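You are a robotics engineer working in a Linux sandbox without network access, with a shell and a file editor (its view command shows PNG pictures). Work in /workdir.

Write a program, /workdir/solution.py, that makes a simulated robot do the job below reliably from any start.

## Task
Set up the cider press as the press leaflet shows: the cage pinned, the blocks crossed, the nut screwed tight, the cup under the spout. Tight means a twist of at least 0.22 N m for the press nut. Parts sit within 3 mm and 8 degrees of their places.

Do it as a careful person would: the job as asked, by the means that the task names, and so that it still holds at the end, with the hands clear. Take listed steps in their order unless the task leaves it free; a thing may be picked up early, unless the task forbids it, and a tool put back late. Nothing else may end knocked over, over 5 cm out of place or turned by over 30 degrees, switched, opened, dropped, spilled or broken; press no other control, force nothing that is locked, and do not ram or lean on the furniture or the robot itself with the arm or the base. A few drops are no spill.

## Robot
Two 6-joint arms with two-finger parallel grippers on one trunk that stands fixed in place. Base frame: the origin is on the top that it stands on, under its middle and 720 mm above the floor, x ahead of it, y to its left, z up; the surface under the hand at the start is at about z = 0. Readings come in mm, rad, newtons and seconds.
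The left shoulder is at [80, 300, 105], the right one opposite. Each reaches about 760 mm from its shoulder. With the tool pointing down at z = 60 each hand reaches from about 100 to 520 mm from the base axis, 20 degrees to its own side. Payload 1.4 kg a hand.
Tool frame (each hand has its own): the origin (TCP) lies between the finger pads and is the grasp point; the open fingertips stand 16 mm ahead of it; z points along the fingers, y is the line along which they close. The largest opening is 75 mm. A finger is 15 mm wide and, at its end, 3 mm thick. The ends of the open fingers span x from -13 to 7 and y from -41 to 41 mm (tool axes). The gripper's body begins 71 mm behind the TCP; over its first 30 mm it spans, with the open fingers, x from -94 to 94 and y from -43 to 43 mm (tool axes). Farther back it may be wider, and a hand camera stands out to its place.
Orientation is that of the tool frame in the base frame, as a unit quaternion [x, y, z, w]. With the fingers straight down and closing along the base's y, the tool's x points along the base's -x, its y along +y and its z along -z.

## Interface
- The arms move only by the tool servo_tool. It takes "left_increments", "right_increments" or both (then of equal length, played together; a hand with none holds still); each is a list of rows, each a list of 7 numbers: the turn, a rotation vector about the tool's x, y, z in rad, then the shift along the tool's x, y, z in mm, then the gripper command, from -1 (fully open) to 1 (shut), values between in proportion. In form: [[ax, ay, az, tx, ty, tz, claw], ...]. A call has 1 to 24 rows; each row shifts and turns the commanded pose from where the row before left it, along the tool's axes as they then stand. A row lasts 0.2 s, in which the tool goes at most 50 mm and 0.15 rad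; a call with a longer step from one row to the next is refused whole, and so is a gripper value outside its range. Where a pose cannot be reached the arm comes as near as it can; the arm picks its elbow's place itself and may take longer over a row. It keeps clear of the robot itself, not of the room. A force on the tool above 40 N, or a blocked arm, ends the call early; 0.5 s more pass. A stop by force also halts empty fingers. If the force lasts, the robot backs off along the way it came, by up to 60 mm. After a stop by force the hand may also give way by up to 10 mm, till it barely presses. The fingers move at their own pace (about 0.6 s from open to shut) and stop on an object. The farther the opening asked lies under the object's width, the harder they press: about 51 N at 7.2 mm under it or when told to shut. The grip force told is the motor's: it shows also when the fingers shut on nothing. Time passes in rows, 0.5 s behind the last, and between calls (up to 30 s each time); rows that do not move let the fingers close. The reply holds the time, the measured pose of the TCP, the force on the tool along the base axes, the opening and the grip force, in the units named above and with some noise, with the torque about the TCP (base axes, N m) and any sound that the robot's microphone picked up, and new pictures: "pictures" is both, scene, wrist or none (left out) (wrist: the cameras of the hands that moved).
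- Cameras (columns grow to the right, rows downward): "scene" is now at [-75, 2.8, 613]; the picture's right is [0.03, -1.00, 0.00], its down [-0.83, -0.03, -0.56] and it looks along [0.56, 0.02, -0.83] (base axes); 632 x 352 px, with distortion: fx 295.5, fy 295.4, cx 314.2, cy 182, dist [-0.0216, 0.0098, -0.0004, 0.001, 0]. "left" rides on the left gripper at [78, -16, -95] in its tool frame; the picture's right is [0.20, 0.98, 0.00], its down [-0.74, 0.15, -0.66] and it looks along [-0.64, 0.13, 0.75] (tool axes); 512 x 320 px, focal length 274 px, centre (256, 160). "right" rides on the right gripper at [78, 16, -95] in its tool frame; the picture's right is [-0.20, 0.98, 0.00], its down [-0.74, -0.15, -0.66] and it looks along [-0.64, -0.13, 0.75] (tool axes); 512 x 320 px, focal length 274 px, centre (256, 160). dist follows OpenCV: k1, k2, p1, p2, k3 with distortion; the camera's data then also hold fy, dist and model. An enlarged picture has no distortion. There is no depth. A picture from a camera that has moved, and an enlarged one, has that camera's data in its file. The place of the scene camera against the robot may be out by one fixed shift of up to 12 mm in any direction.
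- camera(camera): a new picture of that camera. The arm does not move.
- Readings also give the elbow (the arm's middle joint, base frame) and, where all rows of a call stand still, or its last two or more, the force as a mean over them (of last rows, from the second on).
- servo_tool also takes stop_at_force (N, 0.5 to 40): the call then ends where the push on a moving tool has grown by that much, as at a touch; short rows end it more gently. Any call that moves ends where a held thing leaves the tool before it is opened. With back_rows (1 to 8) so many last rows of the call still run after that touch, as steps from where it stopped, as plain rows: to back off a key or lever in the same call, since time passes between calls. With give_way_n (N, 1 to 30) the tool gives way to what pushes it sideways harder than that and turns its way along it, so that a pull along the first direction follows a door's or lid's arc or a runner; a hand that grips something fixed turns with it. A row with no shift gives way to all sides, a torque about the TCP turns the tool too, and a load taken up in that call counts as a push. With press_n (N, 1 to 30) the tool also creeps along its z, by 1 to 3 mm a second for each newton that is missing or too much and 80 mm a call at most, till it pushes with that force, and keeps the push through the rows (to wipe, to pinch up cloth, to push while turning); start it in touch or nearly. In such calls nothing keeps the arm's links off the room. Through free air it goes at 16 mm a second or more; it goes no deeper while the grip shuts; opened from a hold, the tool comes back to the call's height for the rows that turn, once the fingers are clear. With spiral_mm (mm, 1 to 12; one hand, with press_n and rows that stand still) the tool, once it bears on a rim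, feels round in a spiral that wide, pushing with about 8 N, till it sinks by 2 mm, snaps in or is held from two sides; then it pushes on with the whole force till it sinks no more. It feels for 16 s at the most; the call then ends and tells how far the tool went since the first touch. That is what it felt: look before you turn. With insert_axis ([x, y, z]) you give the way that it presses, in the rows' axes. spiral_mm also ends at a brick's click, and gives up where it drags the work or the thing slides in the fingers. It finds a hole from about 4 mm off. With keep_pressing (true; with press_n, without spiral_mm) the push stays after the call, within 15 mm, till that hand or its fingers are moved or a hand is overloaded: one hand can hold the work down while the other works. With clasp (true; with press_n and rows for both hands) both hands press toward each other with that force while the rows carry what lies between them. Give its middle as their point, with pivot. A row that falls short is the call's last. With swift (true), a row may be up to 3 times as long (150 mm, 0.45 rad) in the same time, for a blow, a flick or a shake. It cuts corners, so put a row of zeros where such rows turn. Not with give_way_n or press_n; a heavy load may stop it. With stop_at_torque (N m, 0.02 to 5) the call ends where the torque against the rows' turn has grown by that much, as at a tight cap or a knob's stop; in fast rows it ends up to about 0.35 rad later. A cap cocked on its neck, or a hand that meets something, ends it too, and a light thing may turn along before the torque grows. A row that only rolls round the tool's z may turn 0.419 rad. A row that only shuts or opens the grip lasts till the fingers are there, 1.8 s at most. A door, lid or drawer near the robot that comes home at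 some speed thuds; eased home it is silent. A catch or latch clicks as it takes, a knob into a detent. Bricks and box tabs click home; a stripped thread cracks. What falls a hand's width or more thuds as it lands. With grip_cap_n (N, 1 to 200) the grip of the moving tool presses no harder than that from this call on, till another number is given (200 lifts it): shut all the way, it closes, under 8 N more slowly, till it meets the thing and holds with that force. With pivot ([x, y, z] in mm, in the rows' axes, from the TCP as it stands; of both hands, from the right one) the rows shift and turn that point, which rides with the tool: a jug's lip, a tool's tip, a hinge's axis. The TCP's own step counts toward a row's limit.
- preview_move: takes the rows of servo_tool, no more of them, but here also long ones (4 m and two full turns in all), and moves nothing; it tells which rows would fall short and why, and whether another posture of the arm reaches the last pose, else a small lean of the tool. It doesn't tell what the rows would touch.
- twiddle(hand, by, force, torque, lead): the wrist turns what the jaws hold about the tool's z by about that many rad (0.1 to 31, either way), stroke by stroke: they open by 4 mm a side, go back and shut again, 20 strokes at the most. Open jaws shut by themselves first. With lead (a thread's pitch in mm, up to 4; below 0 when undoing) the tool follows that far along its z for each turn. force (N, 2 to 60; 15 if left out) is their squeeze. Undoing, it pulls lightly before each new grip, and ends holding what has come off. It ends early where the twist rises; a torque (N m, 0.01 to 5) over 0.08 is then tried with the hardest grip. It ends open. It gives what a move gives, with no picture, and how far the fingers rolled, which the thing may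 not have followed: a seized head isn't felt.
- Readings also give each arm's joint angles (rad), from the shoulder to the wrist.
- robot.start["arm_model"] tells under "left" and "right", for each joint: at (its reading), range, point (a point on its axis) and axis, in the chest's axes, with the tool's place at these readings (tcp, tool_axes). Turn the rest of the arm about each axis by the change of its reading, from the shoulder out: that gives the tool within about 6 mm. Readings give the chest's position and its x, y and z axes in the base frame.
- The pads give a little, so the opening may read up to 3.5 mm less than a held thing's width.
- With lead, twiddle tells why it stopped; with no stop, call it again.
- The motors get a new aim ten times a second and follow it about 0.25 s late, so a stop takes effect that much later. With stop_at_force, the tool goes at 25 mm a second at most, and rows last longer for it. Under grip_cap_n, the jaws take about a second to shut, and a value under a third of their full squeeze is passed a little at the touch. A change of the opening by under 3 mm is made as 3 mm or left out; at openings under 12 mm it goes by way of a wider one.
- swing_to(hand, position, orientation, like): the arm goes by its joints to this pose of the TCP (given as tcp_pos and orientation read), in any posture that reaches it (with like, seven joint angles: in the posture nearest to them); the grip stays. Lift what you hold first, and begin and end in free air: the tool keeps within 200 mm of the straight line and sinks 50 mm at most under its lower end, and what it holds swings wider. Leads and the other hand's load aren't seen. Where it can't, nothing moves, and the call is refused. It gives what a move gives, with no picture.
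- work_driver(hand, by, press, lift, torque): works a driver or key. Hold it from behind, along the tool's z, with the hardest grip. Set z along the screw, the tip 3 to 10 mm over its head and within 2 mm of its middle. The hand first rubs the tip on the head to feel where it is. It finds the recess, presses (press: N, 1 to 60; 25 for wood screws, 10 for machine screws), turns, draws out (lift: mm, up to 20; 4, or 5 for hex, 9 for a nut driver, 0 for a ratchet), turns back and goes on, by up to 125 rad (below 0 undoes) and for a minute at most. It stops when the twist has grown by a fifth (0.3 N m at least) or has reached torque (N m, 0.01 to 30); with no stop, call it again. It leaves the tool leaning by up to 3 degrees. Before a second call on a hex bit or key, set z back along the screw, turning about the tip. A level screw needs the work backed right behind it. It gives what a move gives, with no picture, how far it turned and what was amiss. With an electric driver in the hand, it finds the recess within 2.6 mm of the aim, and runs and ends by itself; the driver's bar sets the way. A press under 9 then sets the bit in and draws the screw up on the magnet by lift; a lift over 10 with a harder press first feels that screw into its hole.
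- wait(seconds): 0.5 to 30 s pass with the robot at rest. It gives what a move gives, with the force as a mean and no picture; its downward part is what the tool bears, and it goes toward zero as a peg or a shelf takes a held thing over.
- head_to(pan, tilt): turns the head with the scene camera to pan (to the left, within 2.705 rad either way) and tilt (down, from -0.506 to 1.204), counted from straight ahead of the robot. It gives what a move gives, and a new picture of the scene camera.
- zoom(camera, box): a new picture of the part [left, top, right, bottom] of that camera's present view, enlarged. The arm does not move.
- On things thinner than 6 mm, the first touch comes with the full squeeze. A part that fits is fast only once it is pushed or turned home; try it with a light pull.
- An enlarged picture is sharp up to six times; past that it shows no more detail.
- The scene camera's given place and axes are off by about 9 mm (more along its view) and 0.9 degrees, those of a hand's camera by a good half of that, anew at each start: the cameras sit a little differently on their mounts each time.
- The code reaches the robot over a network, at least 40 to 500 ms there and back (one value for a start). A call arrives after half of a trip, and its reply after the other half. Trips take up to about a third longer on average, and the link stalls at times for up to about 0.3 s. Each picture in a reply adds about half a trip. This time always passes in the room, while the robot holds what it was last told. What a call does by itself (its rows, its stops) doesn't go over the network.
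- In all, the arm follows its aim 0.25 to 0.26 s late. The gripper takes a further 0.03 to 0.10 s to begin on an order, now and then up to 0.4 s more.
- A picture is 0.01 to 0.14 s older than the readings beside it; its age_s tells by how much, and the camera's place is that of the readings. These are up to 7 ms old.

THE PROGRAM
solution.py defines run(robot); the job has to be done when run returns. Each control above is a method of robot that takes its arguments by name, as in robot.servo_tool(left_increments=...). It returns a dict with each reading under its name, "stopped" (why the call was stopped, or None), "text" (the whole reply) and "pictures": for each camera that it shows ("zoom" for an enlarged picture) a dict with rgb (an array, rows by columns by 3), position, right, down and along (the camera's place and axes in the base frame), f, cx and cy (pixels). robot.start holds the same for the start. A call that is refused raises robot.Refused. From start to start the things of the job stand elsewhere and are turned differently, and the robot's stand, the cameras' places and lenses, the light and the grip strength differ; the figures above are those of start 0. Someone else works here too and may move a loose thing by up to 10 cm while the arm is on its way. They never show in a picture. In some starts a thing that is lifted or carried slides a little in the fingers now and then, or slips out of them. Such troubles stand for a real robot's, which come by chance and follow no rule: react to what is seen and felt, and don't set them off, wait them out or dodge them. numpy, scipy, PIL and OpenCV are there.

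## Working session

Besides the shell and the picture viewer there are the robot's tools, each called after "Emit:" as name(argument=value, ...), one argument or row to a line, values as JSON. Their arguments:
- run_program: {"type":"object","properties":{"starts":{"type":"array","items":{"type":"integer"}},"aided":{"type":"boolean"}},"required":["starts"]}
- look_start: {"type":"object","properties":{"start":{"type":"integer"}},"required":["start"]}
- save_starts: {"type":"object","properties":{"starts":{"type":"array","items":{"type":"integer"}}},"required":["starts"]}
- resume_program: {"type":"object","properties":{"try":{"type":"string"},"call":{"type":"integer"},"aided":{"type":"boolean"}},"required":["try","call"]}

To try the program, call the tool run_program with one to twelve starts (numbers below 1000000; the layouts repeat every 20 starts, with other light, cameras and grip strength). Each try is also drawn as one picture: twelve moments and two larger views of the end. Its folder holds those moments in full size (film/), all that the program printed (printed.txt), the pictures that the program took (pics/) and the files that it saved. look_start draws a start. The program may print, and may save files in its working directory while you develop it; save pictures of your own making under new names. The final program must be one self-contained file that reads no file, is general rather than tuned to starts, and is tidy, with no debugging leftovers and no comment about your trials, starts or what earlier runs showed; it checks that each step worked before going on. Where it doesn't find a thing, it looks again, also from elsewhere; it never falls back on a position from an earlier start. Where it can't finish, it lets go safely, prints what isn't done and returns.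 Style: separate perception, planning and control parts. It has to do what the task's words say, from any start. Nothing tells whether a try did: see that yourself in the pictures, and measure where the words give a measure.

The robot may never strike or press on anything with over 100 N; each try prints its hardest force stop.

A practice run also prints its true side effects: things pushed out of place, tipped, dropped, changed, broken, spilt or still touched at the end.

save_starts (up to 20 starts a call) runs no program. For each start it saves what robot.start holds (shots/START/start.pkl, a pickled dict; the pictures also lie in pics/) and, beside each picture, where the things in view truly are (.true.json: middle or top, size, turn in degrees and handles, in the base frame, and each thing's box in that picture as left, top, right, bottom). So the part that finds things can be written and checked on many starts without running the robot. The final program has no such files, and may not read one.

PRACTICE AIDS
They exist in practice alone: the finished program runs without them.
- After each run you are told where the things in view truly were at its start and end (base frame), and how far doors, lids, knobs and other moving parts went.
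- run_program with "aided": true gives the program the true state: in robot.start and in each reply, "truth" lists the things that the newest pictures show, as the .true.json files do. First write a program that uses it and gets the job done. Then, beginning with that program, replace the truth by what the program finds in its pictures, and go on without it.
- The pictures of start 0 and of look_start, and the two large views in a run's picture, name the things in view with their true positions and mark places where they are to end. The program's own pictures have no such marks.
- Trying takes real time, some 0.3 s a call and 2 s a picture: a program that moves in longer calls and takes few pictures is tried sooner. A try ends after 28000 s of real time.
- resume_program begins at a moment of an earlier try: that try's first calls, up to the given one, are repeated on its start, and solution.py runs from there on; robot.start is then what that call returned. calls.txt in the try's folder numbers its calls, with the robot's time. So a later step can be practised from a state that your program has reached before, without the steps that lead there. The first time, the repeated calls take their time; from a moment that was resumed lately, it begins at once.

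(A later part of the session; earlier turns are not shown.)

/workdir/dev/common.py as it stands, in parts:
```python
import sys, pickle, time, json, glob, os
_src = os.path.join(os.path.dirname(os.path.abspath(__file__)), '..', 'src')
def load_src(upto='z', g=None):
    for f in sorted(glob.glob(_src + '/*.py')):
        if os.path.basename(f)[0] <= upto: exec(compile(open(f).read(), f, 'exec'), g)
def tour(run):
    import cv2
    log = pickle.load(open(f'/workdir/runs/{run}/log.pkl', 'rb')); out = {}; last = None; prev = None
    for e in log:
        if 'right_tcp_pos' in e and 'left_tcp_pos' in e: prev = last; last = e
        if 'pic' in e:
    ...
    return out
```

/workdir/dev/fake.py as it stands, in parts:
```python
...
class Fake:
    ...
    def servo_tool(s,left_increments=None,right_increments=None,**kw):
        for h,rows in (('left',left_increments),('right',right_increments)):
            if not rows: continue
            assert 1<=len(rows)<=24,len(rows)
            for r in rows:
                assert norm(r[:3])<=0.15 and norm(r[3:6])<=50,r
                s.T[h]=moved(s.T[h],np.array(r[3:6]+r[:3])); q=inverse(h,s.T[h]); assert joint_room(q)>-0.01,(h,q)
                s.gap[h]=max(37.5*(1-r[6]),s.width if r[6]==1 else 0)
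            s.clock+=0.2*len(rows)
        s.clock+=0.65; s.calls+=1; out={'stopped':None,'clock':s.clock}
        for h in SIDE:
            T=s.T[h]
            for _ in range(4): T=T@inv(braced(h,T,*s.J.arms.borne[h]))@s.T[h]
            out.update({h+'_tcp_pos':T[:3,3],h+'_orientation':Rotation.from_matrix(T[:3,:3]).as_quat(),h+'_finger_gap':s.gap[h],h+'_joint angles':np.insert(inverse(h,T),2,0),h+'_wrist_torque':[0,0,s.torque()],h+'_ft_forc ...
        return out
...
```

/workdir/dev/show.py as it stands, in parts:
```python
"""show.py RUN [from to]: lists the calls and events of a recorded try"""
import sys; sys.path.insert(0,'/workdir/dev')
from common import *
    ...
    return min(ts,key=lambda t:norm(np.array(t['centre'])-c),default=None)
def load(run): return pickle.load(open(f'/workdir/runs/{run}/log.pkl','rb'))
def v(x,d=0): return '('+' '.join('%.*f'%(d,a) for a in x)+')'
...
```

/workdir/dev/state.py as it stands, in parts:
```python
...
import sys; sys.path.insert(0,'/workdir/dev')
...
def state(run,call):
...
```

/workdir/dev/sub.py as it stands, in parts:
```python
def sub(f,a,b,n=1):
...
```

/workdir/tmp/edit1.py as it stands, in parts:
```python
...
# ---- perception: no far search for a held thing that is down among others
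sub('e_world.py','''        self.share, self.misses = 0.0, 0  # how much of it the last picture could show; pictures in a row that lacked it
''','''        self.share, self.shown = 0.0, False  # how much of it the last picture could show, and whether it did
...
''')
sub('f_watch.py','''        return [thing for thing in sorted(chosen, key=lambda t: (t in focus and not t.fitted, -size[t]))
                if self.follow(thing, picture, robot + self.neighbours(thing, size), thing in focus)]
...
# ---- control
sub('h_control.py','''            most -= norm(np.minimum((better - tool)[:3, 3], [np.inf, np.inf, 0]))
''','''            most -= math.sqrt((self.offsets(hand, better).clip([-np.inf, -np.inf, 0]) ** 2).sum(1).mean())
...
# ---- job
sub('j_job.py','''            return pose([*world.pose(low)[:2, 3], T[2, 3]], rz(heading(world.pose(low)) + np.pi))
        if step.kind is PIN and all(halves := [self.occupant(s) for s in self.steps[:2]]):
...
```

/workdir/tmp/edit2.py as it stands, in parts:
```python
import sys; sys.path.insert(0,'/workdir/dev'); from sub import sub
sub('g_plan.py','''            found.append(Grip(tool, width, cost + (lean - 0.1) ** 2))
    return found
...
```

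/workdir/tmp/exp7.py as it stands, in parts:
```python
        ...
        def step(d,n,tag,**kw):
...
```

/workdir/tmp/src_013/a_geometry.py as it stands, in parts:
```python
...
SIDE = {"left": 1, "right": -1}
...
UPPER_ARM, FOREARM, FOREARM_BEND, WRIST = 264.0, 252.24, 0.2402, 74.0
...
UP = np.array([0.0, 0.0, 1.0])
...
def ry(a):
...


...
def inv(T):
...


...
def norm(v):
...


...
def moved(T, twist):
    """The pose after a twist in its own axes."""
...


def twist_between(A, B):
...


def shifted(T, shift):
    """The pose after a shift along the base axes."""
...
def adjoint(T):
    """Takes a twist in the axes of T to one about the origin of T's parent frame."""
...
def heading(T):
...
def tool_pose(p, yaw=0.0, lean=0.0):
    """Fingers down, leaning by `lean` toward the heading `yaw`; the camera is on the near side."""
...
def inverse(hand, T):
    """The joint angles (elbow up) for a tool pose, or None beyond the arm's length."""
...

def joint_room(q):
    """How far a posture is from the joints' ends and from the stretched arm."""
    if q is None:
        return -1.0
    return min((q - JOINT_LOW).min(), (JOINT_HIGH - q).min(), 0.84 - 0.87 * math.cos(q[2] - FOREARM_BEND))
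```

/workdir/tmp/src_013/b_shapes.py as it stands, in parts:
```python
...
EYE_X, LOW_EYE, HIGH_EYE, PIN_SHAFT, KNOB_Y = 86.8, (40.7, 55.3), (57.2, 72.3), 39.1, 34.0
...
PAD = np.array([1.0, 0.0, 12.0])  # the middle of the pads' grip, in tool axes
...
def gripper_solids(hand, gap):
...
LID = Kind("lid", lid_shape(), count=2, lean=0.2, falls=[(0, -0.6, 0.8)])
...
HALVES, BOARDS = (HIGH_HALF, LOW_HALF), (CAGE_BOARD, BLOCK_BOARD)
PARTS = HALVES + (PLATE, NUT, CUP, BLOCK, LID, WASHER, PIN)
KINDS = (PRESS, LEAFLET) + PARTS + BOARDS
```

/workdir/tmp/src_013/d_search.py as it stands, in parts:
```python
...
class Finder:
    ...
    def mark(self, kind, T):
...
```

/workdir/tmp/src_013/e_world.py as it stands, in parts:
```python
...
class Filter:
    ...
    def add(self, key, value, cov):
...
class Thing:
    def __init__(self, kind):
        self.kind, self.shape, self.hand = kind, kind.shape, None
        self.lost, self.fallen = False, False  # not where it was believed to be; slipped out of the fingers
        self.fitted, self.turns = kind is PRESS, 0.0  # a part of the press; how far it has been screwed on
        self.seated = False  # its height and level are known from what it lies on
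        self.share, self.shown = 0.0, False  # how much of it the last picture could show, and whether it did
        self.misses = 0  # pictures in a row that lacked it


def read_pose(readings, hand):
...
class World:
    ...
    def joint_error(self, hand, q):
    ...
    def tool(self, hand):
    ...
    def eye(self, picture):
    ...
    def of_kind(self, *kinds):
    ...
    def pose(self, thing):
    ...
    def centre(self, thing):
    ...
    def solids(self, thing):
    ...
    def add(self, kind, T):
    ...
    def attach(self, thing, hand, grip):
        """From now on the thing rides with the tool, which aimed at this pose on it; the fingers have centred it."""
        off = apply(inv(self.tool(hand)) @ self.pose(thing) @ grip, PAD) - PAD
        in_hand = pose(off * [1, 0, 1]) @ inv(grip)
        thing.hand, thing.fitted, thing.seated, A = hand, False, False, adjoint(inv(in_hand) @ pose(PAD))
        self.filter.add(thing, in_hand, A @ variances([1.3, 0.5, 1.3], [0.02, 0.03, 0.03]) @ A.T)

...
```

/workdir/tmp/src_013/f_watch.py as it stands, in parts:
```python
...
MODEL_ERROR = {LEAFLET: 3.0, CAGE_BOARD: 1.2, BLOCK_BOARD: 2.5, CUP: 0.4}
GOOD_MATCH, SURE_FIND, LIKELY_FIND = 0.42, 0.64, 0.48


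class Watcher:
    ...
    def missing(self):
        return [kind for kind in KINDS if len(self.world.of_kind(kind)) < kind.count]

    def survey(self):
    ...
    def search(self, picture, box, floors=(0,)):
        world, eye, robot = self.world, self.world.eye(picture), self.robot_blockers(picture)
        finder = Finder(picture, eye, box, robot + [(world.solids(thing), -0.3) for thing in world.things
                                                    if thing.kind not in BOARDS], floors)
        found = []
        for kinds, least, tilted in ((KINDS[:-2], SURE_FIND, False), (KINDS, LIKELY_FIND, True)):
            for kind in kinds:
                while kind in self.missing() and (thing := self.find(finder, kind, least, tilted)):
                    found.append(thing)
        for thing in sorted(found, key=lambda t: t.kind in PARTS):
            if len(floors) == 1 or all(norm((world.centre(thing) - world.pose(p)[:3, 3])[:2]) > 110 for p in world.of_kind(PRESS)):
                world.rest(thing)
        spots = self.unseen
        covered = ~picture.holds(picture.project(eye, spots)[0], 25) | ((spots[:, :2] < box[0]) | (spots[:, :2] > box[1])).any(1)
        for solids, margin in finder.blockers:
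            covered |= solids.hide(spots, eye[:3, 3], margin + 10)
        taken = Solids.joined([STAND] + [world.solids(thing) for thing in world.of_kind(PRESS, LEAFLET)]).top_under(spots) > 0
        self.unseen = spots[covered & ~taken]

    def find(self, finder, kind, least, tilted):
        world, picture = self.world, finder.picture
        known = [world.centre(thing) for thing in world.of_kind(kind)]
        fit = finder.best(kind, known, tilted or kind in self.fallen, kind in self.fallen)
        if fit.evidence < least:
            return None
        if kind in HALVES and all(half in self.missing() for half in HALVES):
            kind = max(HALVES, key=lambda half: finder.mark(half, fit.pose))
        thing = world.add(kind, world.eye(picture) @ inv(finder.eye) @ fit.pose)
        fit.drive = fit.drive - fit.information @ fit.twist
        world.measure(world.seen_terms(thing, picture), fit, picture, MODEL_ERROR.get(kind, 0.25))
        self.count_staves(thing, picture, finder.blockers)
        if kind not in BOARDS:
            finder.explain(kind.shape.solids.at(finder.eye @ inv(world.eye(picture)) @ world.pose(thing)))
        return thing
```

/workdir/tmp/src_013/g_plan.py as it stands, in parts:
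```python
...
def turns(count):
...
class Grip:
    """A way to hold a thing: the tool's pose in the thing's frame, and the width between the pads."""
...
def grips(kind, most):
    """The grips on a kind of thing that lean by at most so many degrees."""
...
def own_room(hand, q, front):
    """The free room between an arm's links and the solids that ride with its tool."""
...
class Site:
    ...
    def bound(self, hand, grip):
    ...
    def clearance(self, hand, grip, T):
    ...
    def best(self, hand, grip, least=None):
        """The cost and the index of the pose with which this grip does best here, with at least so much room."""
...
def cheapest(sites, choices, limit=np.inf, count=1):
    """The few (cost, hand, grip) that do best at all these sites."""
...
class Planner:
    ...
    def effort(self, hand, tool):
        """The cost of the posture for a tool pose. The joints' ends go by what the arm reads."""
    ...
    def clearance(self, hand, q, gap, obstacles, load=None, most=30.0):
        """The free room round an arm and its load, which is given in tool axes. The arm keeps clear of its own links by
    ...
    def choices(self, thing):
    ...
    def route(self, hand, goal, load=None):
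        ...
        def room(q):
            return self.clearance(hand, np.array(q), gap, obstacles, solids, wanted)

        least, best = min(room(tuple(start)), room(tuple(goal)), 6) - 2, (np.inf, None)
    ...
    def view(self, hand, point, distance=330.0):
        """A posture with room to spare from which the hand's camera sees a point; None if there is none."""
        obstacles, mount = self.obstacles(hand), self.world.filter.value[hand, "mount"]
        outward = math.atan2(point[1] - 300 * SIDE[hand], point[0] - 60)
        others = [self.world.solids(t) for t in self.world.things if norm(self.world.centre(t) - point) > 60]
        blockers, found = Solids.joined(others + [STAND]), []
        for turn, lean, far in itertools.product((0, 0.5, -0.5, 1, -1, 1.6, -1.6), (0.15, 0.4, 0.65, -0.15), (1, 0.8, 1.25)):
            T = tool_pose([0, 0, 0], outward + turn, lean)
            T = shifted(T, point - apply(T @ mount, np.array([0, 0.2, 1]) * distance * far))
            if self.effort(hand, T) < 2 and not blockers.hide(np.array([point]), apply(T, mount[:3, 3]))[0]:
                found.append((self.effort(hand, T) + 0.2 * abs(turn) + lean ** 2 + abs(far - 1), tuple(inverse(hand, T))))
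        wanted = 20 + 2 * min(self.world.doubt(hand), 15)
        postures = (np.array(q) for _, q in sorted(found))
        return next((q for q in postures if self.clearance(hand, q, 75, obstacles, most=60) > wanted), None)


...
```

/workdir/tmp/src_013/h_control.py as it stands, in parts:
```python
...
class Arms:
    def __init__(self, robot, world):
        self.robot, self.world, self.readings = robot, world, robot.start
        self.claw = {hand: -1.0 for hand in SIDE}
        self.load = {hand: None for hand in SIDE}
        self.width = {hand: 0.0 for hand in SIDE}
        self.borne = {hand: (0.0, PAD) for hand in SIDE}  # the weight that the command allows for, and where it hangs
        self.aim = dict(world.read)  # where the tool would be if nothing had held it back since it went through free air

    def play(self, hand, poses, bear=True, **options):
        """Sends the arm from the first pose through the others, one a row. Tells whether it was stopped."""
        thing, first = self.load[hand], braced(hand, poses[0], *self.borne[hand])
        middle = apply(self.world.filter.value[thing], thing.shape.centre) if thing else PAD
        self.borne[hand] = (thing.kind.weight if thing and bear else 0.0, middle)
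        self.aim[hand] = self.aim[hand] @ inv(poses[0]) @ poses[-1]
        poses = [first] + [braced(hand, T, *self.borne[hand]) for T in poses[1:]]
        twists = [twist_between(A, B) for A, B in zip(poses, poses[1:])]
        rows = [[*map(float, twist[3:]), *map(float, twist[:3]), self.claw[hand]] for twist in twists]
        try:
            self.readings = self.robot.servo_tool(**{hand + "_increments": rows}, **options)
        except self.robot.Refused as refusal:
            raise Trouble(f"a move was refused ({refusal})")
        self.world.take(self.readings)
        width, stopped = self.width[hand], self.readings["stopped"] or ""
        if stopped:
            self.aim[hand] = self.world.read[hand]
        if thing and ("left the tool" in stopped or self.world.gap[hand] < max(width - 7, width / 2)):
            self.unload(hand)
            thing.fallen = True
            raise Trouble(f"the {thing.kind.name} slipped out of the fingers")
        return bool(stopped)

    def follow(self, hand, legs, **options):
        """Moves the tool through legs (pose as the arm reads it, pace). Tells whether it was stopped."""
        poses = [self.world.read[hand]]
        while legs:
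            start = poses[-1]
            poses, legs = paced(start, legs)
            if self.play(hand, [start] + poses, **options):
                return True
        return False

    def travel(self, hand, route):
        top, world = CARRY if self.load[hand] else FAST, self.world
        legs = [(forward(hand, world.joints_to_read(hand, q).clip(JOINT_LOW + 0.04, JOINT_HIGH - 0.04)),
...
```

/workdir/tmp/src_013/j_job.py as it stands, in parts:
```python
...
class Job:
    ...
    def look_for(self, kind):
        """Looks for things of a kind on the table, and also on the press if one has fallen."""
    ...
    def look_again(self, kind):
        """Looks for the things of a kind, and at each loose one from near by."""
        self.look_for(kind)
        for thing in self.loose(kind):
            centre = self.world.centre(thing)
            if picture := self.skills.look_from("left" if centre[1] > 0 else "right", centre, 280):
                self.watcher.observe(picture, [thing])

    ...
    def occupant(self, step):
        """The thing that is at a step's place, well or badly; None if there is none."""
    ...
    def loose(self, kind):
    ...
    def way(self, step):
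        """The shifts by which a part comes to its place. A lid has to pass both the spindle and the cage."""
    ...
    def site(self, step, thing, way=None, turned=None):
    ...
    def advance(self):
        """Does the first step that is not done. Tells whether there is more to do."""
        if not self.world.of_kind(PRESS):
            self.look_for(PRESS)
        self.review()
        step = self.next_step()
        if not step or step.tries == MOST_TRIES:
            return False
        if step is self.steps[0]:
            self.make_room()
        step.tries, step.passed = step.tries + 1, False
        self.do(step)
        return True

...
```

```bash
cd /workdir/dev; export OMP_NUM_THREADS=1 OPENBLAS_NUM_THREADS=1; python3 - <<'E'
import sys; sys.path.insert(0,'/workdir/dev')
from sub import sub
sub('e_world.py','''        self.misses = 0  # pictures in a row that lacked it
''','''        self.misses = 0  # pictures in a row that lacked it
        self.evidence, self.doubted = 1.0, False  # how well it showed when found; a better find may take its place
''')
sub('e_world.py','''        thing.hand, thing.fitted, thing.seated, A = hand, False, False, adjoint(inv(in_hand) @ pose(PAD))
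''','''        thing.hand, thing.fitted, thing.seated, thing.evidence, thing.doubted = hand, False, False, 1.0, False
        A = adjoint(inv(in_hand) @ pose(PAD))
''')
sub('f_watch.py','''GOOD_MATCH, SURE_FIND, LIKELY_FIND = 0.42, 0.64, 0.48
''','''GOOD_MATCH = 0.42
LIKELY_FIND, FAIR_FIND, GOOD_FIND, SURE_FIND = 0.48, 0.56, 0.64, 0.7
''')
sub('f_watch.py','(KINDS[:-2], SURE_FIND, False)','(KINDS[:-2], GOOD_FIND, False)')
sub('f_watch.py','''        return [kind for kind in KINDS if len(self.world.of_kind(kind)) < kind.count]
''','''        return [kind for kind in KINDS if sum(not thing.doubted for thing in self.world.of_kind(kind)) < kind.count]
''')
sub('f_watch.py','''        world, picture = self.world, finder.picture
        known = [world.centre(thing) for thing in world.of_kind(kind)]
        fit = finder.best(kind, known, tilted or kind in self.fallen, kind in self.fallen)
        if fit.evidence < least:
            return None
        if kind in HALVES and all(half in self.missing() for half in HALVES):
            kind = max(HALVES, key=lambda half: finder.mark(half, fit.pose))
        thing = world.add(kind, world.eye(picture) @ inv(finder.eye) @ fit.pose)
''','''        """Adds one more thing of a kind if the picture has one; if all are there, in place of a doubted one."""
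        world, picture, known = self.world, finder.picture, self.world.of_kind(kind)
        fit = finder.best(kind, [world.centre(thing) for thing in known], tilted or kind in self.fallen, kind in self.fallen)
        rival = min(known, key=lambda thing: (not thing.doubted, thing.evidence)) if len(known) == kind.count else None
        if fit.evidence < least or (rival and fit.evidence < max(rival.evidence + 0.05, FAIR_FIND)):
            return None
        if rival:
            world.things.remove(rival)
        if kind in HALVES and not world.of_kind(*HALVES):
            kind = max(HALVES, key=lambda half: finder.mark(half, fit.pose))
        thing = world.add(kind, world.eye(picture) @ inv(finder.eye) @ fit.pose)
        thing.evidence, thing.doubted = fit.evidence, kind in PARTS and fit.evidence < FAIR_FIND
''')
sub('g_plan.py','''        others = [self.world.solids(t) for t in self.world.things if norm(self.world.centre(t) - point) > 60]
''','''        others = [self.world.solids(t) for t in self.world.things
                  if t.kind not in BOARDS and norm(self.world.centre(t) - point) > 60]
''')
sub('j_job.py','''        """Looks for the things of a kind, and at each loose one from near by."""
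        self.look_for(kind)
''','''        """Looks for the things of a kind, doubting those that did not show very well, and at each loose one from near by."""
        for thing in self.loose(kind):
            thing.doubted = thing.evidence < SURE_FIND
        self.look_for(kind)
''')
sub('j_job.py','''        step.tries, step.passed = step.tries + 1, False
''','''        if step.tries in (2, 4) and not self.occupant(step):
            self.look_again(step.kind)
        step.tries, step.passed = step.tries + 1, False
''')
E
grep -n "SURE_FIND\|GOOD_FIND" ../src/*.py; python3 show.py 013_start55
```

```text
../src/f_watch.py:11:LIKELY_FIND, FAIR_FIND, GOOD_FIND, SURE_FIND = 0.48, 0.56, 0.64, 0.7
../src/f_watch.py:215:        for kinds, least, tilted in ((KINDS[:-2], GOOD_FIND, False), (KINDS, LIKELY_FIND, True)):
../src/j_job.py:61:            thing.doubted = thing.evidence < SURE_FIND
 0>begin  23>make_room  23>take block right 3.5 via 31>lower 
45>do low-eyed cage half 45>take low-eyed half left 1.8 57>lower 
100>do high-eyed cage half 100>take high-eyed half left 2.5 via 111>lower  123>take high-eyed half right 0.6 133>lower 
165>do far locking pin 165>take pin right 0.3 175>lower 
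198>do locking pin by spout 198>take pin right 0.3 207>lower 
231>do far lid 231>take lid right 5.3 via 240>lower  254>take lid right 4.0 262>lower  264!lower arm was stopped on its way 264>recover  265>set_down lid 265>lower  287!lower lid does not go into its place 287>recover  288>set_down lid 288>lower 
310>do far lid 310>take lid right 5.1 318>lower  318!lower lid cannot be put down as it is held 318>recover  319>set_down lid 319>lower 
339>do far lid 339>take lid right 4.9 350>lower 
381>do near lid 381>take lid right 2.2 via 386!take lid is not where it was 386>recover 
396>do near lid 396>take lid right 2.2 via 405>lower  422>take lid right 0.5 434>lower 
466>do left lower block 466>take block right 1.6 476>lower 
496>do right lower block 496>take block right 3.4 via 506>lower  520>take block right 1.3 529>lower 
550>do right lower block 550>adjust right lower block block 550>take block right 2.2 559>lower 
572>do far upper block 572>take block right 2.9 581>lower 
608>do near upper block 608>take block right 3.2 via 617>lower  631>take block left 1.1 641>lower 
674>do thrust plate 674>look_again plate 674>look_for plate 683>drag plate right 696>take plate left 4.2 via 706>lower  718>take plate right 1.2 730>lower 
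760>do washer 760>take washer left 2.9 770>lower 
800>do press nut 800>take nut right 0.3 809>lower 
834>do press nut 834>screw press nut nut 835>stir nut 847>stir nut 857>stroke nut 869>stroke nut 883>stroke nut 896>stroke nut 912>stroke nut 936>stroke nut
954>do cup 954>take cup right 2.0 964>lower  989>leave 
```

```bash
cd /workdir/dev; export OMP_NUM_THREADS=1 OPENBLAS_NUM_THREADS=1; python3 show.py 013_start55 231 350 | cut -c1-200 | grep -v "^ *[0-9]* zoom *$"
```

```text
231 zoom pres (12.1 5.7 0.7) low- (10.8 5.1 -0.3) high (12.0 6.3 -0.1) pin (13.9 7.6 -1.6) pin (11.3 4.1 0.8) 
 231>do far lid
 231>take lid right 5.3 via
232 t303 r n15 d350.4 (298.1 -468.2 110.3) F(3 -2 2) g32.7 
233 camera lid (19.2 4.2 -0.1)
234 t305 r n6 d44.7 (292.6 -471.2 67.3) F(-0 0 2) g32.7 
235 camera lid (19.2 4.3 0.1)
236 t307 r n8 d25.0 (291.9 -473.2 42.0) F(1 0 -0) g32.7 stop_at_f=18.0 
237 t308 r n1 d1.4 (292.2 -472.8 41.8) F(0 0 -0) g32.7 
238 t309 r n1 d0.0 (292.5 -473.5 41.4) F(1 -0 1) g14.5 grip_cap_=200.0 
239 t311 r n6 d29.7 (292.2 -472.9 66.4) F(-0 1 -2) g14.5 stop_at_f=None 
240 camera lid* (19.2 4.4 0.7) t1/1
 240>lower 
241 t315 r n12 d264.3 (165.7 -255.3 59.4) F(-0 -2 -2) g14.5 
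242 camera lid* (12.7 3.1 2.0) t1/1
243 zoom lid* (13.0 3.0 2.0) t1/1
244 t317 r n2 d3.2 (163.1 -255.7 57.6) F(1 -0 1) g14.5 
245 camera lid* (13.0 3.5 2.3) t0/1
246 zoom lid* (13.1 3.4 2.3) t0/1
 246>land lid
247 t320 r n9 d29.1 (160.8 -254.7 30.5) F(-1 1 4) g14.5 stop_at_f=18.0 
248 camera lid* (12.9 3.3 1.5)
249 zoom lid* (12.6 3.2 1.5)
250 t322 r n1 d1.7 (160.8 -254.7 30.5) F(1 1 6) g14.5 
 250>let_go lid
251 t323 r n1 d0.0 (160.9 -254.6 30.3) F(0 2 2) g30.6 
252 t326 r n11 d65.6 (155.7 -254.4 90.6) F(-0 0 -2) g30.6 
253 camera lid (12.5 3.3 1.5)
254 zoom lid (12.7 3.2 1.5) 
 254>take lid right 4.0
255 t331 r n10 d26.6 (172.8 -264.1 102.6) F(0 1 2) g30.6 
256 camera lid (13.2 3.1 1.3)
257 t333 r n6 d43.3 (166.0 -251.8 62.0) F(2 -3 2) g30.6 
258 camera lid (13.3 3.1 1.4)
259 t336 r n8 d23.7 (165.0 -250.2 39.6) F(-1 -0 0) g30.6 stop_at_f=18.0 
260 t337 r n1 d0.0 (164.3 -249.8 38.9) F(1 0 1) g14.5 grip_cap_=200.0 
261 t339 r n6 d29.7 (164.3 -249.4 65.8) F(-1 0 -4) g14.5 stop_at_f=None 
262 camera lid* (14.0 3.7 1.9)
 262>lower 
263 t343 r n21 d298.8 (163.7 -189.0 353.1) F(-0 -1 -0) g14.5 
264 t347 r n14 d221.2 (317.3 -178.1 235.9) F(-1 -4 12) g14.7 
 264!lower arm was stopped on its way
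 264>recover 
 264>withdraw left
 264>withdraw right
265 t349 r n6 d41.3 (334.8 -181.5 253.9) F(2 0 0) g14.5 
 265>set_down lid
 265>lower 
266 t355 r n22 d183.8 (219.8 -235.3 180.7) F(1 -2 2) g14.5 
267 t358 r n12 d123.0 (170.0 -249.3 73.1) F(2 -2 4) g14.5 
268 camera lid*? (15.5 1.6 1.1) t1/24
269 zoom lid*? (15.5 1.7 1.2) t1/24
270 t360 r n3 d7.3 (169.6 -249.7 68.6) F(4 -2 7) g14.5 
271 t361 r n3 d4.1 (169.5 -250.0 68.8) F(4 -1 7) g14.5 
272 t362 r n3 d4.1 (169.3 -250.1 68.7) F(5 -1 6) g14.5 
273 t364 r n3 d13.2 (170.0 -249.9 68.8) F(1 -2 3) g14.5 
274 camera lid*? (15.5 0.3 0.4) t2/29
275 zoom lid*? (15.5 0.3 0.4) t2/29
276 t366 r n4 d5.9 (169.5 -249.9 68.6) F(5 -1 2) g14.5 
277 t367 r n3 d4.1 (168.7 -249.6 68.3) F(4 -2 5) g14.5 
278 t368 r n2 d3.5 (168.7 -249.5 68.4) F(4 -0 5) g14.5 
279 t369 r n2 d3.5 (168.6 -249.8 68.3) F(4 -1 7) g14.5 
280 t371 r n4 d15.7 (169.7 -249.4 68.1) F(3 -1 5) g14.5 
281 camera lid*? (15.2 0.9 -0.2) t1/29
282 zoom lid*? (15.3 0.9 -0.2) t1/29
283 t373 r n3 d5.7 (169.2 -249.5 68.4) F(4 -2 4) g14.5 
284 t374 r n3 d4.0 (168.9 -249.7 68.5) F(3 -0 5) g14.5 
285 t375 r n2 d3.8 (168.7 -249.6 68.5) F(5 -0 6) g14.5 
286 t376 r n2 d3.7 (168.3 -249.9 68.3) F(3 -1 5) g14.5 
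287 t378 r n4 d15.8 (169.5 -249.1 68.1) F(4 -1 6) g14.5 
 287!lower lid does not go into its place
 287>recover 
 287>withdraw left
 287>withdraw right
288 t380 r n6 d39.1 (165.2 -250.6 100.4) F(-0 0 -3) g14.5 
 288>set_down lid
 288>lower 
289 t385 r n21 d231.1 (145.3 -133.9 284.9) F(0 -1 -1) g14.5 
290 t390 r n20 d272.5 (177.4 -11.5 70.3) F(-0 -0 0) g14.5 
291 camera lid*? (10.7 4.7 0.2) t1/28
292 zoom lid*? (10.6 4.7 0.2) t1/28
293 t391 r n2 d3.0 (177.0 -12.8 68.5) F(-4 -4 -0) g14.5 
 293>land lid
294 t394 r n9 d30.2 (171.6 -11.2 48.1) F(-1 1 3) g14.5 stop_at_f=18.0 
295 camera lid* (8.1 4.4 0.8) t8/9
296 zoom lid* (7.8 3.8 0.8) t8/9
297 t396 r n2 d6.0 (170.9 -12.0 41.7) F(-1 0 3) g14.5 
 297>let_go lid
298 t397 r n1 d0.0 (171.7 -12.6 38.2) F(-1 -0 1) g20.7 
299 t400 r n11 d68.0 (192.3 -12.2 97.9) F(-6 -5 -2) g20.7 
300 camera lid (8.0 4.6 2.5)
301 zoom lid (7.6 4.3 2.1)
302 t405 r n19 d478.0 (362.0 -307.1 390.2) F(2 1 5) g20.7 
 309>review 
310 zoom pres (12.4 6.0 0.7) low- (11.1 5.3 -0.4) high (12.4 6.6 -0.2) pin (14.3 8.2 -1.8) pin (11.6 4.2 0.7) 
 310>do far lid
 310>take lid right 5.1
311 t414 r n18 d483.4 (169.6 -16.5 103.7) F(-2 -3 0) g30.6 
312 camera lid (7.5 4.3 1.7)
313 t416 r n6 d39.8 (168.8 -11.8 63.2) F(-0 -2 0) g30.6 
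314 camera lid (7.5 4.3 1.6)
315 t418 r n8 d23.1 (169.3 -11.5 40.9) F(-0 1 1) g30.6 stop_at_f=18.0 
316 t420 r n1 d0.0 (168.9 -11.7 40.6) F(1 0 1) g14.5 grip_cap_=200.0 
317 t421 r n6 d29.8 (168.4 -12.4 62.7) F(-0 0 -1) g14.5 stop_at_f=None 
318 camera lid* (7.9 3.9 2.5) t1/1
 318>lower 
 318!lower lid cannot be put down as it is held
 318>recover 
 318>withdraw left
 318>withdraw right
319 t424 r n6 d38.4 (169.0 -13.2 103.8) F(4 5 0) g14.5 
 319>set_down lid
 319>lower 
320 t425 r n2 d32.9 (167.4 -13.1 74.5) F(-3 -4 -1) g14.5 
321 camera lid* (7.6 4.2 1.6) t1/1
322 zoom lid* (7.7 4.0 1.4) t1/1
323 t426 r n2 d4.1 (169.2 -12.7 70.8) F(1 2 0) g14.5 
 323>land lid
324 t429 r n9 d29.6 (169.3 -9.9 41.4) F(-0 0 0) g14.5 stop_at_f=18.0 
325 camera lid* (6.8 3.3 1.2) t0/1
326 zoom lid* (7.0 3.3 1.1) t0/1 
 326>let_go lid
327 t431 r n1 d0.0 (169.4 -10.0 41.3) F(0 -0 1) g30.6 
328 t433 r n10 d60.5 (167.6 -11.1 97.8) F(-0 -1 -1) g30.6 
329 camera lid (7.0 3.4 1.8)
330 zoom lid (6.9 3.2 1.8)
331 t439 r n19 d511.2 (360.5 -308.2 393.6) F(2 1 3) g30.6 
 338>review 
339 zoom pres (12.4 6.0 0.6) low- (11.1 5.4 -0.4) high (12.4 6.6 -0.2) pin (14.4 8.1 -1.8) pin (11.5 4.3 0.7) 
 339>do far lid
 339>take lid right 4.9
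340 t447 r n18 d488.1 (168.8 -14.9 103.0) F(-3 -4 0) g30.6 
341 camera lid (6.9 3.4 1.4)
342 t449 r n6 d39.3 (169.0 -9.9 63.6) F(1 -0 0) g30.6 
343 camera lid (6.9 3.4 1.5)
344 t452 r n8 d23.9 (168.6 -10.5 39.4) F(4 5 0) g30.6 stop_at_f=18.0 
345 t453 r n1 d1.5 (168.3 -11.3 38.2) F(-1 -1 0) g30.6 
346 t454 r n1 d1.9 (170.0 -9.3 38.8) F(-3 -2 -1) g30.6 
347 t455 r n1 d1.4 (169.9 -10.3 39.1) F(-0 0 2) g30.6 
348 t456 r n1 d0.0 (169.8 -10.4 39.0) F(-0 0 -0) g14.5 grip_cap_=200.0 
349 t458 r n6 d29.8 (170.2 -10.8 65.0) F(-1 0 -2) g14.5 stop_at_f=None 
350 camera lid* (7.5 3.9 1.9)
 350>lower 
```

```bash
cd /workdir/dev; export OMP_NUM_THREADS=1 OPENBLAS_NUM_THREADS=1; cat > /tmp/t55.py <<'E'
import sys; sys.path.insert(0,'/workdir/dev')
exec(open('/workdir/dev/state.py').read())
R,J,LOG,EV=state('013_start55',231); W=J.world; P=J.planner
for t in W.things: print(t.kind.name, W.centre(t), round(np.degrees(heading(W.pose(t)))), t.lost)
step=J.steps[4]; lid=J.loose(LID)[0]; place=J.site(step,lid)
for hand in SIDE:
    f=cheapest([place],[c for c in P.choices(lid) if c[0]==hand],count=5)
    for c,h,g in f:
        T=place.poses[0]; tool=T@g.tool; q=inverse(h,tool)
        print(h,'%.1f'%c,'reach %.2f'%place.bound(h,g),'clear %.1f'%place.clearance(h,g,T),q,'read',q-W.joint_error(h,q),'tilt',np.degrees(math.acos(-tool[2,2])))
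for i in (263,264):
    rows=np.array(LOG[i][1]['right_increments']); T=read_pose(next(c[2] for c in LOG[i-1::-1] if 'right_tcp_pos' in c[2]),'right') if i==263 else T
    out=[]
    for r in rows: T=moved(T,np.r_[r[3:6],r[:3]]); out.append(T[:3,3].round())
    print(i,np.array(out).T)
    print(LOG[i][2]['right_tcp_pos'],LOG[i][2]['stopped'],LOG[i][2]['right_joint angles'],inverse('right',T))
E
python3 /tmp/t55.py
```

```text
press [ 291.05 -149.36  104.74] 1 False
leaflet [ 614.04 -427.7   132.45] 1 False
high-eyed half [ 305.02 -183.41   92.91] -179 False
low-eyed half [ 303.76 -114.17   92.68] 1 False
plate [ 556.65 -153.48    3.43] 104 False
nut [ 486.46 -465.6    17.61] 95 False
cup [463.75 126.66  17.43] -2 False
block [ 402.   -331.98   18.71] 93 False
block [ 349.92 -334.84   17.98] 93 False
block [347.61   3.     8.34] -31 False
washer [201.44 335.93  17.43] -2 False
block [ 188.05 -452.68   16.79] 29 False
lid [ 308.44 -478.03   24.67] -87 False
lid [ 403.72 -473.09   24.48] -87 False
pin [ 217.27 -149.92  120.42] 31 False
pin [ 391.85 -147.4   118.06] 16 False
cage board [317.71 284.59  21.75] -6 False
block board [ 363.15 -417.95    8.5 ] 3 False
right 3.6 reach 2.46 clear 1.1 [0.13 0.04 1.86 1.21 1.15 1.69] read [0.11 0.03 1.88 1.24 1.14 1.67] tilt 23.97476206346031
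right 5.8 reach 4.04 clear -0.4 [0.49 0.15 1.59 1.21 1.61 0.21] read [0.47 0.14 1.61 1.25 1.61 0.18] tilt 11.66520889450007
263 [[ 165.  167.  166.  164.  166.  180.  191.  199.  204.  206.  205.  200.  191.  178.  163.  144.  135.  162.  187.  202.  207.]
 [-250. -250. -250. -250. -249. -246. -240. -235. -228. -221. -213. -206. -199. -193. -188. -185. -183. -180. -178. -176. -175.]
 [  72.   90.  104.  115.  124.  140.  159.  179.  202.  226.  251.  278.  304.  329.  354.  378.  393.  385.  375.  368.  365.]]
[163.7, -189.0, 353.1] None [-0.072, -0.846, 0.0, 1.642, 1.538, 1.07, 1.45] [ 0.1  -0.65  1.55  1.5   1.14  1.68]
264 [[ 211.  225.  246.  266.  284.  301.  315.  322.  327.  331.  335.  340.  344.  345.]
 [-175. -173. -171. -169. -167. -165. -163. -162. -162. -161. -161. -160. -160. -160.]
 [ 362.  354.  339.  322.  303.  283.  263.  251.  243.  234.  225.  214.  203.  200.]]
[317.3, -178.1, 235.9] None [0.077, -0.115, 0.0, 1.613, 1.484, 1.196, 1.621] [0.11 0.1  1.55 1.49 1.14 1.68]
```

```bash
cd /workdir/dev; export OMP_NUM_THREADS=1 OPENBLAS_NUM_THREADS=1; cat > /tmp/t55b.py <<'E'
import sys; sys.path.insert(0,'/workdir/dev')
from show import *
np.set_printoptions(precision=2)
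LOG,EV=load('013_start55')
T=read_pose(LOG[261][2],'right')
for r in np.array(LOG[263][1]['right_increments']):
    T=moved(T,np.r_[r[3:6],r[:3]]); q=inverse('right',T); print(T[:3,3].round(),q,'own %.0f'%own_room('right',q,gripper_solids('right',15)))
print([LOG[i][2]['clock'] for i in (261,263,264)], {k:x for k,x in LOG[263][2].items() if 'left' not in k and k!='truth'})
# all long moves: lag at the end of the call
import glob
for run in sorted(glob.glob('/workdir/runs/01[23]_*')):
    LOG,EV=load(os.path.basename(run)); last={h:read_pose(LOG[0][2],h) for h in SIDE}; out=[]
    for i,(n,kw,r) in enumerate(LOG):
        for h in SIDE:
            if h+'_increments' in kw and 'refused' not in r:
                T=last[h]
                for x in np.array(kw[h+'_increments']): T=moved(T,np.r_[x[3:6],x[:3]])
                tw=twist_between(read_pose(r,h),T)
                if norm(tw[:3])>19 or norm(tw[3:])>0.09: out.append('%d%s:%.0f/%.2f/j%.2f'%(i,h[0],norm(tw[:3]),norm(tw[3:]),joint_room(np.delete(r[h+'_joint angles'],2))))
            if h+'_tcp_pos' in r: last[h]=read_pose(r,h)
    print(run[-11:],*out)
E
python3 /tmp/t55b.py
```

```text
[ 165. -250.   72.] [-0.28 -0.22  2.41  1.31  1.27  0.72] own 9
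[ 167. -250.   90.] [-0.28 -0.29  2.36  1.38  1.27  0.72] own 8
[ 166. -250.  104.] [-0.28 -0.34  2.33  1.43  1.27  0.72] own 5
[ 164. -250.  115.] [-0.28 -0.38  2.29  1.47  1.27  0.72] own 2
[ 166. -249.  124.] [-0.28 -0.41  2.27  1.49  1.26  0.73] own 6
[ 180. -246.  140.] [-0.25 -0.46  2.2   1.5   1.25  0.81] own 18
[ 191. -240.  159.] [-0.21 -0.51  2.14  1.5   1.24  0.9 ] own 18
[ 199. -235.  179.] [-0.18 -0.55  2.08  1.5   1.23  0.97] own 18
[ 204. -228.  202.] [-0.15 -0.6   2.02  1.5   1.22  1.06] own 18
[ 206. -221.  226.] [-0.12 -0.64  1.96  1.5   1.21  1.14] own 18
[ 205. -213.  251.] [-0.08 -0.69  1.9   1.5   1.2   1.22] own 18
[ 200. -206.  278.] [-0.05 -0.73  1.83  1.5   1.19  1.3 ] own 18
[ 191. -199.  304.] [-0.02 -0.78  1.77  1.5   1.17  1.38] own 18
[ 178. -193.  329.] [-0.   -0.82  1.71  1.5   1.16  1.45] own 18
[ 163. -188.  354.] [-0.05 -0.86  1.65  1.53  1.08  1.47] own 18
[ 144. -185.  378.] [-3.01 -0.53  1.65  3.    1.95 -1.49] own -54
[ 135. -183.  393.] [-3.01 -0.49  1.61  3.04  1.98 -1.44] own -58
[ 162. -180.  385.] [-0.02 -0.81  1.54  1.53  1.04  1.59] own 18
[ 187. -178.  375.] [ 0.09 -0.72  1.55  1.5   1.13  1.67] own 18
[ 202. -176.  368.] [ 0.1  -0.67  1.55  1.5   1.14  1.67] own 18
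[ 207. -175.  365.] [ 0.1  -0.65  1.55  1.5   1.14  1.68] own 18
[338.8, 343.2, 346.8] {'stopped': None, 'clock': 343.2, 'right_tcp_pos': [163.7, -189.0, 353.1], 'right_orientation': [0.544, 0.712, 0.418, 0.149], 'right_ft_force': [-0.3, -0.7, -0.4], 'right_wrist_torque': [0.0, -0.01, 0.03], 'right_finger_gap': 14.5, 'right_grip_force': 51.6, 'right_joint angles': [-0.072, -0.846, 0.0, 1.642, 1.538, 1.07, 1.45], 'right_elbow': [-116.9, -286.9, 279.9], 'right hand out of reach, approached as far as the arm can': 'row 16 (row 16: joint 4 at its end (1 is at the shoulder); short by 30.0 mm and 0.087 rad)', "right joints allow a turn about the tool's z of": [0.349, -1.571], 'chest position': [0.1, 0.2, 104.9], 'chest axes': [[1.0, 0.0, 0.0], [0.0, 1.0, 0.0], [0.0, 0.0, 1.0]], 'head pan, tilt': [0.0, 0.998], 'pictures': {}}
012_start40 653r:5/0.91/j0.74 680l:8/1.42/j0.33
012_start42 116l:218/0.10/j0.33 306r:178/1.31/j0.06 557r:20/0.05/j0.21 755r:1/0.22/j0.45 779r:3/0.56/j0.59
012_start43 61l:440/0.29/j0.45
012_start48 322r:31/0.16/j0.36 454r:359/1.44/j0.41 736l:98/0.03/j0.39 759r:19/0.15/j0.02 964r:4/0.39/j0.40
012_start52 74l:223/0.02/j0.23 618r:27/0.07/j0.58 813r:3/0.73/j0.59
012_start54 581r:23/0.08/j0.28 593r:22/0.06/j0.22 778r:2/0.25/j0.48 805l:9/1.33/j0.25
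013_start44 759r:1/0.10/j0.38
013_start51 427r:30/0.08/j0.56 607r:7/0.94/j0.80
013_start55 263r:47/0.19/j-0.00 264r:27/0.06/j0.05 265r:25/0.06/j0.07 694r:19/0.05/j0.25 705l:34/0.09/j0.18 729r:23/0.06/j0.42 922r:3/0.19/j0.42 946l:9/1.33/j0.24
013_start56
013_start57 99l:247/0.19/j0.41 756r:4/0.89/j0.72
013_start59 479r:25/0.06/j0.31 687r:3/0.34/j0.48 714r:7/0.74/j0.52
```

```bash
cd /workdir/dev; export OMP_NUM_THREADS=1 OPENBLAS_NUM_THREADS=1; cat > /tmp/k.py <<'E'
import sys; sys.path.insert(0,'/workdir/dev')
from show import *
import collections
C=collections.Counter()
for run in sorted(glob.glob('/workdir/runs/01[0123]_*')):
    if not os.path.exists(run+'/log.pkl'): continue
    LOG,EV=load(os.path.basename(run))
    for i,(n,kw,r) in enumerate(LOG):
        for k,x in r.items():
            C[k.replace('left','X').replace('right','X')[:70]]+=1
            if 'out of reach' in k or 'itself' in k or 'short' in k:
                h=k.split()[0]; ctx=[e for e in EV if e['call']<i and e['tag'][0]=='>'][-1]
                print(run[-11:],i,h[0],'n%d'%len(kw[h+'_increments']),str(x)[:130],ctx['tag'],ctx.get('label'))
print(C)
E
python3 /tmp/k.py | cut -c1-1500
```

```text
010_start28 488 l n15 row 4 (row 4: the arm would meet the robot's body; short by 3.0 mm and 0.035 rad) >take washer left 4.7 via
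010_start33 861 l n3 row 2 (row 2: the arm would meet the robot's body; short by 4.0 mm and 0.017 rad) >lower cup
010_start33 872 l n3 row 2 (row 2: the arm would meet the robot's body; short by 3.0 mm and 0.0 rad) >lower cup
011_start20 20 r n14 row 10 (row 10: joint 4 at its end (1 is at the shoulder); short by 11.0 mm and 0.017 rad) >begin 
011_start20 21 r n6 row 2 (row 2: joint 4 at its end (1 is at the shoulder); short by 8.0 mm and 0.017 rad) >withdraw right
011_start26 680 r n8 row 3 (row 3: the arm would meet the robot's body; short by 4.0 mm and 0.0 rad) >take cup right 2.3
012_start48 759 r n16 row 12 (row 12: the arm would meet the robot's body; short by 3.0 mm and 0.035 rad) >take washer right 2.7
012_start54 793 r n5 row 4 (row 4: joint 4 at its end (1 is at the shoulder); short by 5.0 mm and 0.0 rad) >stroke nut
013_start55 263 r n21 row 16 (row 16: joint 4 at its end (1 is at the shoulder); short by 30.0 mm and 0.087 rad) >lower lid
Counter({'X_tcp_pos': 19460, 'X_orientation': 19460, 'X_ft_force': 19460, 'X_wrist_torque': 19460, 'X_finger_gap': 19460, 'X_grip_force': 19460, 'X_joint angles': 19460, 'X_elbow': 19460, 'stopped': 17781, 'truth': 17781, 'pictures': 17781, 'clock': 9730, 'chest position': 9730, 'chest axes': 9730, 'head pan, tilt': 9730, "X joints allow a turn about the tool's z of": 9682, 'taken': 4181, 'X_mean force': 2012, '5.95 times; it has an f, cx and cy of its own': 279, '5.96 times; it has an f, cx and cy of its own': 192, '5.94 times; it has an f, cx and cy of its own': 145, '0.99 times; it has an f, cx and cy of its own': 111, '2.50 times; it has an f, cx and cy of its own': 67, '2.39 times; it has an f, cx and cy of its own': 60, '5.93 times; it has an f, cx and cy of its own': 54, '2.54 times; it has an f, cx and cy of its own':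 51, '2.81 times; it has an f, cx and cy of its own': 47, '2.62 times; it has an f, cx and cy of its own': 47, '5.97 times; it has an f, cx and cy of its own': 46, '2.61 times; it has an f, cx and cy of its own': 45, '2.96 times; it has an f, cx and cy of its own': 43, '3.00 times; it has an f, cx and cy of its own': 36, 'text': 36, '2.53 times; it has an f, cx and cy of its own': 35, '3.11 times; it has an f, cx and cy of its own': 34, '3.12 times; it has an f, cx and cy of its own': 32, '2.48 times; it has an f, cx and cy of its own': 31, '5.92 times; it has an f, cx and cy of its own': 31, '2.83 times; it has an f, cx and cy of its own': 30, '3.72 time
```

```bash
cd /workdir/dev; export OMP_NUM_THREADS=1 OPENBLAS_NUM_THREADS=1; python3 - <<'E'
import sys; sys.path.insert(0,'/workdir/dev')
from sub import sub
sub('h_control.py','''        self.aim = dict(world.read)  # where the tool would be if nothing had held it back since it went through free air
''','''        self.aim = dict(world.read)  # where the tool would be if nothing had held it back since it went through free air
        self.short = False  # the last call ended at a row that the arm could not reach
''')
sub('h_control.py','''        width, stopped = self.width[hand], self.readings["stopped"] or ""
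        if stopped:
''','''        width, stopped, self.short = self.width[hand], self.readings["stopped"] or "", "out of reach" in self.readings["text"]
        if stopped or self.short:
''')
sub('h_control.py','''            if self.play(hand, [start] + poses, **options):
                return True
        return False
''','''            if self.play(hand, [start] + poses, **options):
                return True
            if self.short:
                break
        return False
''')
sub('a_geometry.py','''def joint_room(q):''','''def wrist_reach(q):
    """How far the wrist is ahead of the first joint's axis. Near that axis the arm cannot follow the tool."""
    return 20 + UPPER_ARM * math.sin(q[1]) + FOREARM * math.sin(q[1] + q[2] - FOREARM_BEND) + WRIST * math.sin(sum(q[1:4]))


def joint_room(q):''')
sub('g_plan.py','''            return self.clearance(hand, np.array(q), gap, obstacles, solids, wanted)
''','''            return min(self.clearance(hand, np.array(q), gap, obstacles, solids, wanted), wrist_reach(q) / 2 - 20)
''')
E
sed -i "s/out={'stopped':None,'clock':s.clock}/out={'stopped':None,'clock':s.clock,'text':''}/" fake.py
cat > /tmp/t55.py <<'E'
import sys; sys.path.insert(0,'/workdir/dev')
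exec(open('/workdir/dev/state.py').read())
R,J,LOG,EV=state('013_start55',231); W=J.world; P=J.planner
step=J.steps[4]; lid=J.loose(LID)[0]; place=J.site(step,lid); T=place.poses[0]
for hand in SIDE:
    rows={}
    for g in grips(LID,48):
        tool=T@g.tool; yaw=round(np.degrees(heading(tool@pose(R=ry(np.pi)))) if 0 else np.degrees(math.atan2(tool[1,1],tool[0,1]))-90)%360
        lean=round(np.degrees(math.atan2(tool[:2,2]@[math.cos(np.radians(yaw)),math.sin(np.radians(yaw))],-tool[2,2])))
        e0=P.effort(hand,shifted(tool,place.way[0])); e1=max(P.effort(hand,tool),P.effort(hand,shifted(tool,24*UP)))
        if e1<np.inf:
            w=place.way; place.way=w[1:]; c=place.clearance(hand,g,T); place.way=w
            if c>-4: rows.setdefault(yaw,[]).append('%d:%.1f/%.1f/c%.0f'%(lean,e0,e1,c))
    for y in sorted(rows): print(hand,y,*rows[y])
E
python3 /tmp/t55.py
```

```text
left 256 48:inf/0.2/c-3
right 1 6:inf/1.4/c3 12:inf/0.1/c1
right 16 6:inf/1.2/c4 12:4.0/0.0/c-0
right 31 6:inf/1.1/c3 12:3.8/0.0/c-4
right 46 6:inf/1.2/c-1
right 256 -30:0.4/0.4/c-1
right 271 -30:0.9/0.1/c-1 -24:2.5/0.1/c1 -18:inf/0.2/c-2
right 286 -30:inf/1.2/c-3 -24:inf/1.3/c1 -18:inf/1.6/c3 -12:inf/2.3/c1 -6:inf/3.4/c-4
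right 316 6:inf/4.2/c-1
right 331 6:inf/2.8/c3 12:inf/0.4/c-4
right 346 6:inf/1.9/c2 12:inf/0.2/c-0
```

```bash
cd /workdir/dev; export OMP_NUM_THREADS=1 OPENBLAS_NUM_THREADS=1; cat > /tmp/t55.py <<'E'
import sys; sys.path.insert(0,'/workdir/dev')
exec(open('/workdir/dev/state.py').read())
for run in ('013_start55','013_start56','013_start44','013_start57','012_start48','012_start40'):
    LOG,EV=pickle.load(open(f'/workdir/runs/{run}/log.pkl','rb')); call=[e['call'] for e in EV if e['tag']=='>do' and 'far lid' in e['label']][0]
    R,J,LOG,EV=state(run,call); W=J.world; P=J.planner
    step=J.steps[4]; lid=J.loose(LID)[0]
    for h0,ys,ls in ((61,24,6),(57,24,6),(57,24,3),(57,48,3)):
        step.way[0,2]=h0; place=J.site(step,lid)
        gs=[Grip(tool_pose([0,KNOB_Y,21.5],heading(T),l)@pose(-PAD),15,(l-0.1)**2) for T in turns(ys) for l in np.radians(np.arange(-36,37,ls))]
        f=cheapest([place],[(h,g) for h in SIDE for g in gs],count=4)
        print(run[-7:],h0,ys,ls,*['%s%.1f(e%.1f c%.1f)'%(h[0],c,place.bound(h,g),place.clearance(h,g,place.poses[0])) for c,h,g in f])
E
python3 /tmp/t55.py
```

```text
start55 61 24 6 r3.6(e2.5 c1.1) r5.8(e4.0 c-0.4)
start55 57 24 6 r2.8(e1.6 c1.1) r4.5(e2.8 c-0.4) r5.2(e4.0 c0.6)
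start55 57 24 3 r2.3(e0.9 c0.7) r2.8(e1.6 c1.1) r4.3(e2.7 c0.2) r4.5(e2.8 c-0.4)
start55 57 48 3 r1.5(e0.2 c1.0) r2.3(e0.9 c0.7) r2.3(e0.2 c-0.4) r2.8(e1.6 c1.1)
start56 61 24 6 r1.8(e0.1 c0.1) r2.1(e0.3 c-0.4) r2.2(e1.8 c3.0) r2.2(e1.0 c0.6)
start56 57 24 6 r1.5(e1.1 c3.0) r1.7(e0.5 c0.6) r1.8(e0.1 c0.1) r2.0(e0.2 c-0.4)
start56 57 24 3 r1.5(e1.1 c3.0) r1.5(e0.6 c1.7) r1.7(e0.5 c0.6) r1.8(e0.2 c0.2)
start56 57 48 3 r1.1(e0.3 c1.7) r1.5(e1.1 c3.0) r1.5(e0.6 c1.7) r1.6(e0.3 c0.3)
start44 61 24 6 r2.0(e0.9 c1.4) r2.6(e0.2 c-0.7) r2.8(e0.3 c-0.9) r3.5(e1.8 c-0.4)
start44 57 24 6 r1.6(e0.5 c1.4) r2.6(e0.2 c-0.7) r2.8(e1.0 c-0.4) r2.8(e0.3 c-0.9)
start44 57 24 3 r1.6(e0.3 c1.1) r1.6(e0.5 c1.4) r2.6(e0.2 c-0.7) r2.7(e1.0 c0.1)
start44 57 48 3 r1.5(e0.2 c1.0) r1.6(e0.3 c1.1) r1.6(e0.5 c1.4) r1.9(e0.1 c0.2)
start57 61 24 6 r2.9(e2.1 c2.2) r4.6(e2.8 c-0.4) r5.2(e4.1 c0.6)
start57 57 24 6 r2.1(e1.4 c2.2) r3.6(e1.8 c-0.4) r4.0(e2.8 c0.6)
start57 57 24 3 r2.1(e1.4 c2.2) r2.2(e0.8 c0.8) r3.6(e1.8 c-0.4) r3.9(e2.3 c0.2)
start57 57 48 3 r1.5(e0.2 c1.0) r2.1(e0.2 c-0.0) r2.1(e1.4 c2.2) r2.2(e0.8 c0.8)
start48 61 24 6 r1.4(e0.2 c0.6) r1.5(e0.2 c0.8) r1.9(e0.1 c-0.4) r2.2(e0.5 c-0.4)
start48 57 24 6 r1.3(e0.1 c0.6) r1.5(e0.2 c0.8) r1.8(e0.1 c-0.4) r2.0(e0.3 c-0.4)
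start48 57 24 3 r0.4(e0.3 c3.7) r0.8(e0.5 c3.0) r1.3(e1.2 c3.7) r1.3(e0.1 c0.6)
start48 57 48 3 r0.4(e0.3 c3.7) r0.6(e0.4 c3.0) r0.7(e0.3 c2.2) r0.8(e0.5 c3.0)
start40 61 24 6 r2.7(e0.5 c-0.7) r2.9(e1.2 c0.1) r2.9(e1.2 c-0.4) r3.2(e2.8 c3.0)
start40 57 24 6 r2.3(e1.9 c3.0) r2.4(e0.6 c-0.4) r2.4(e0.7 c0.1) r2.7(e0.5 c-0.7)
start40 57 24 3 r2.1(e1.2 c1.6) r2.3(e1.9 c3.0) r2.4(e0.6 c-0.4) r2.4(e0.7 c0.1)
start40 57 48 3 r1.3(e0.5 c1.7) r1.8(e0.3 c0.3) r2.1(e1.2 c1.6) r2.3(e1.9 c3.0)
```

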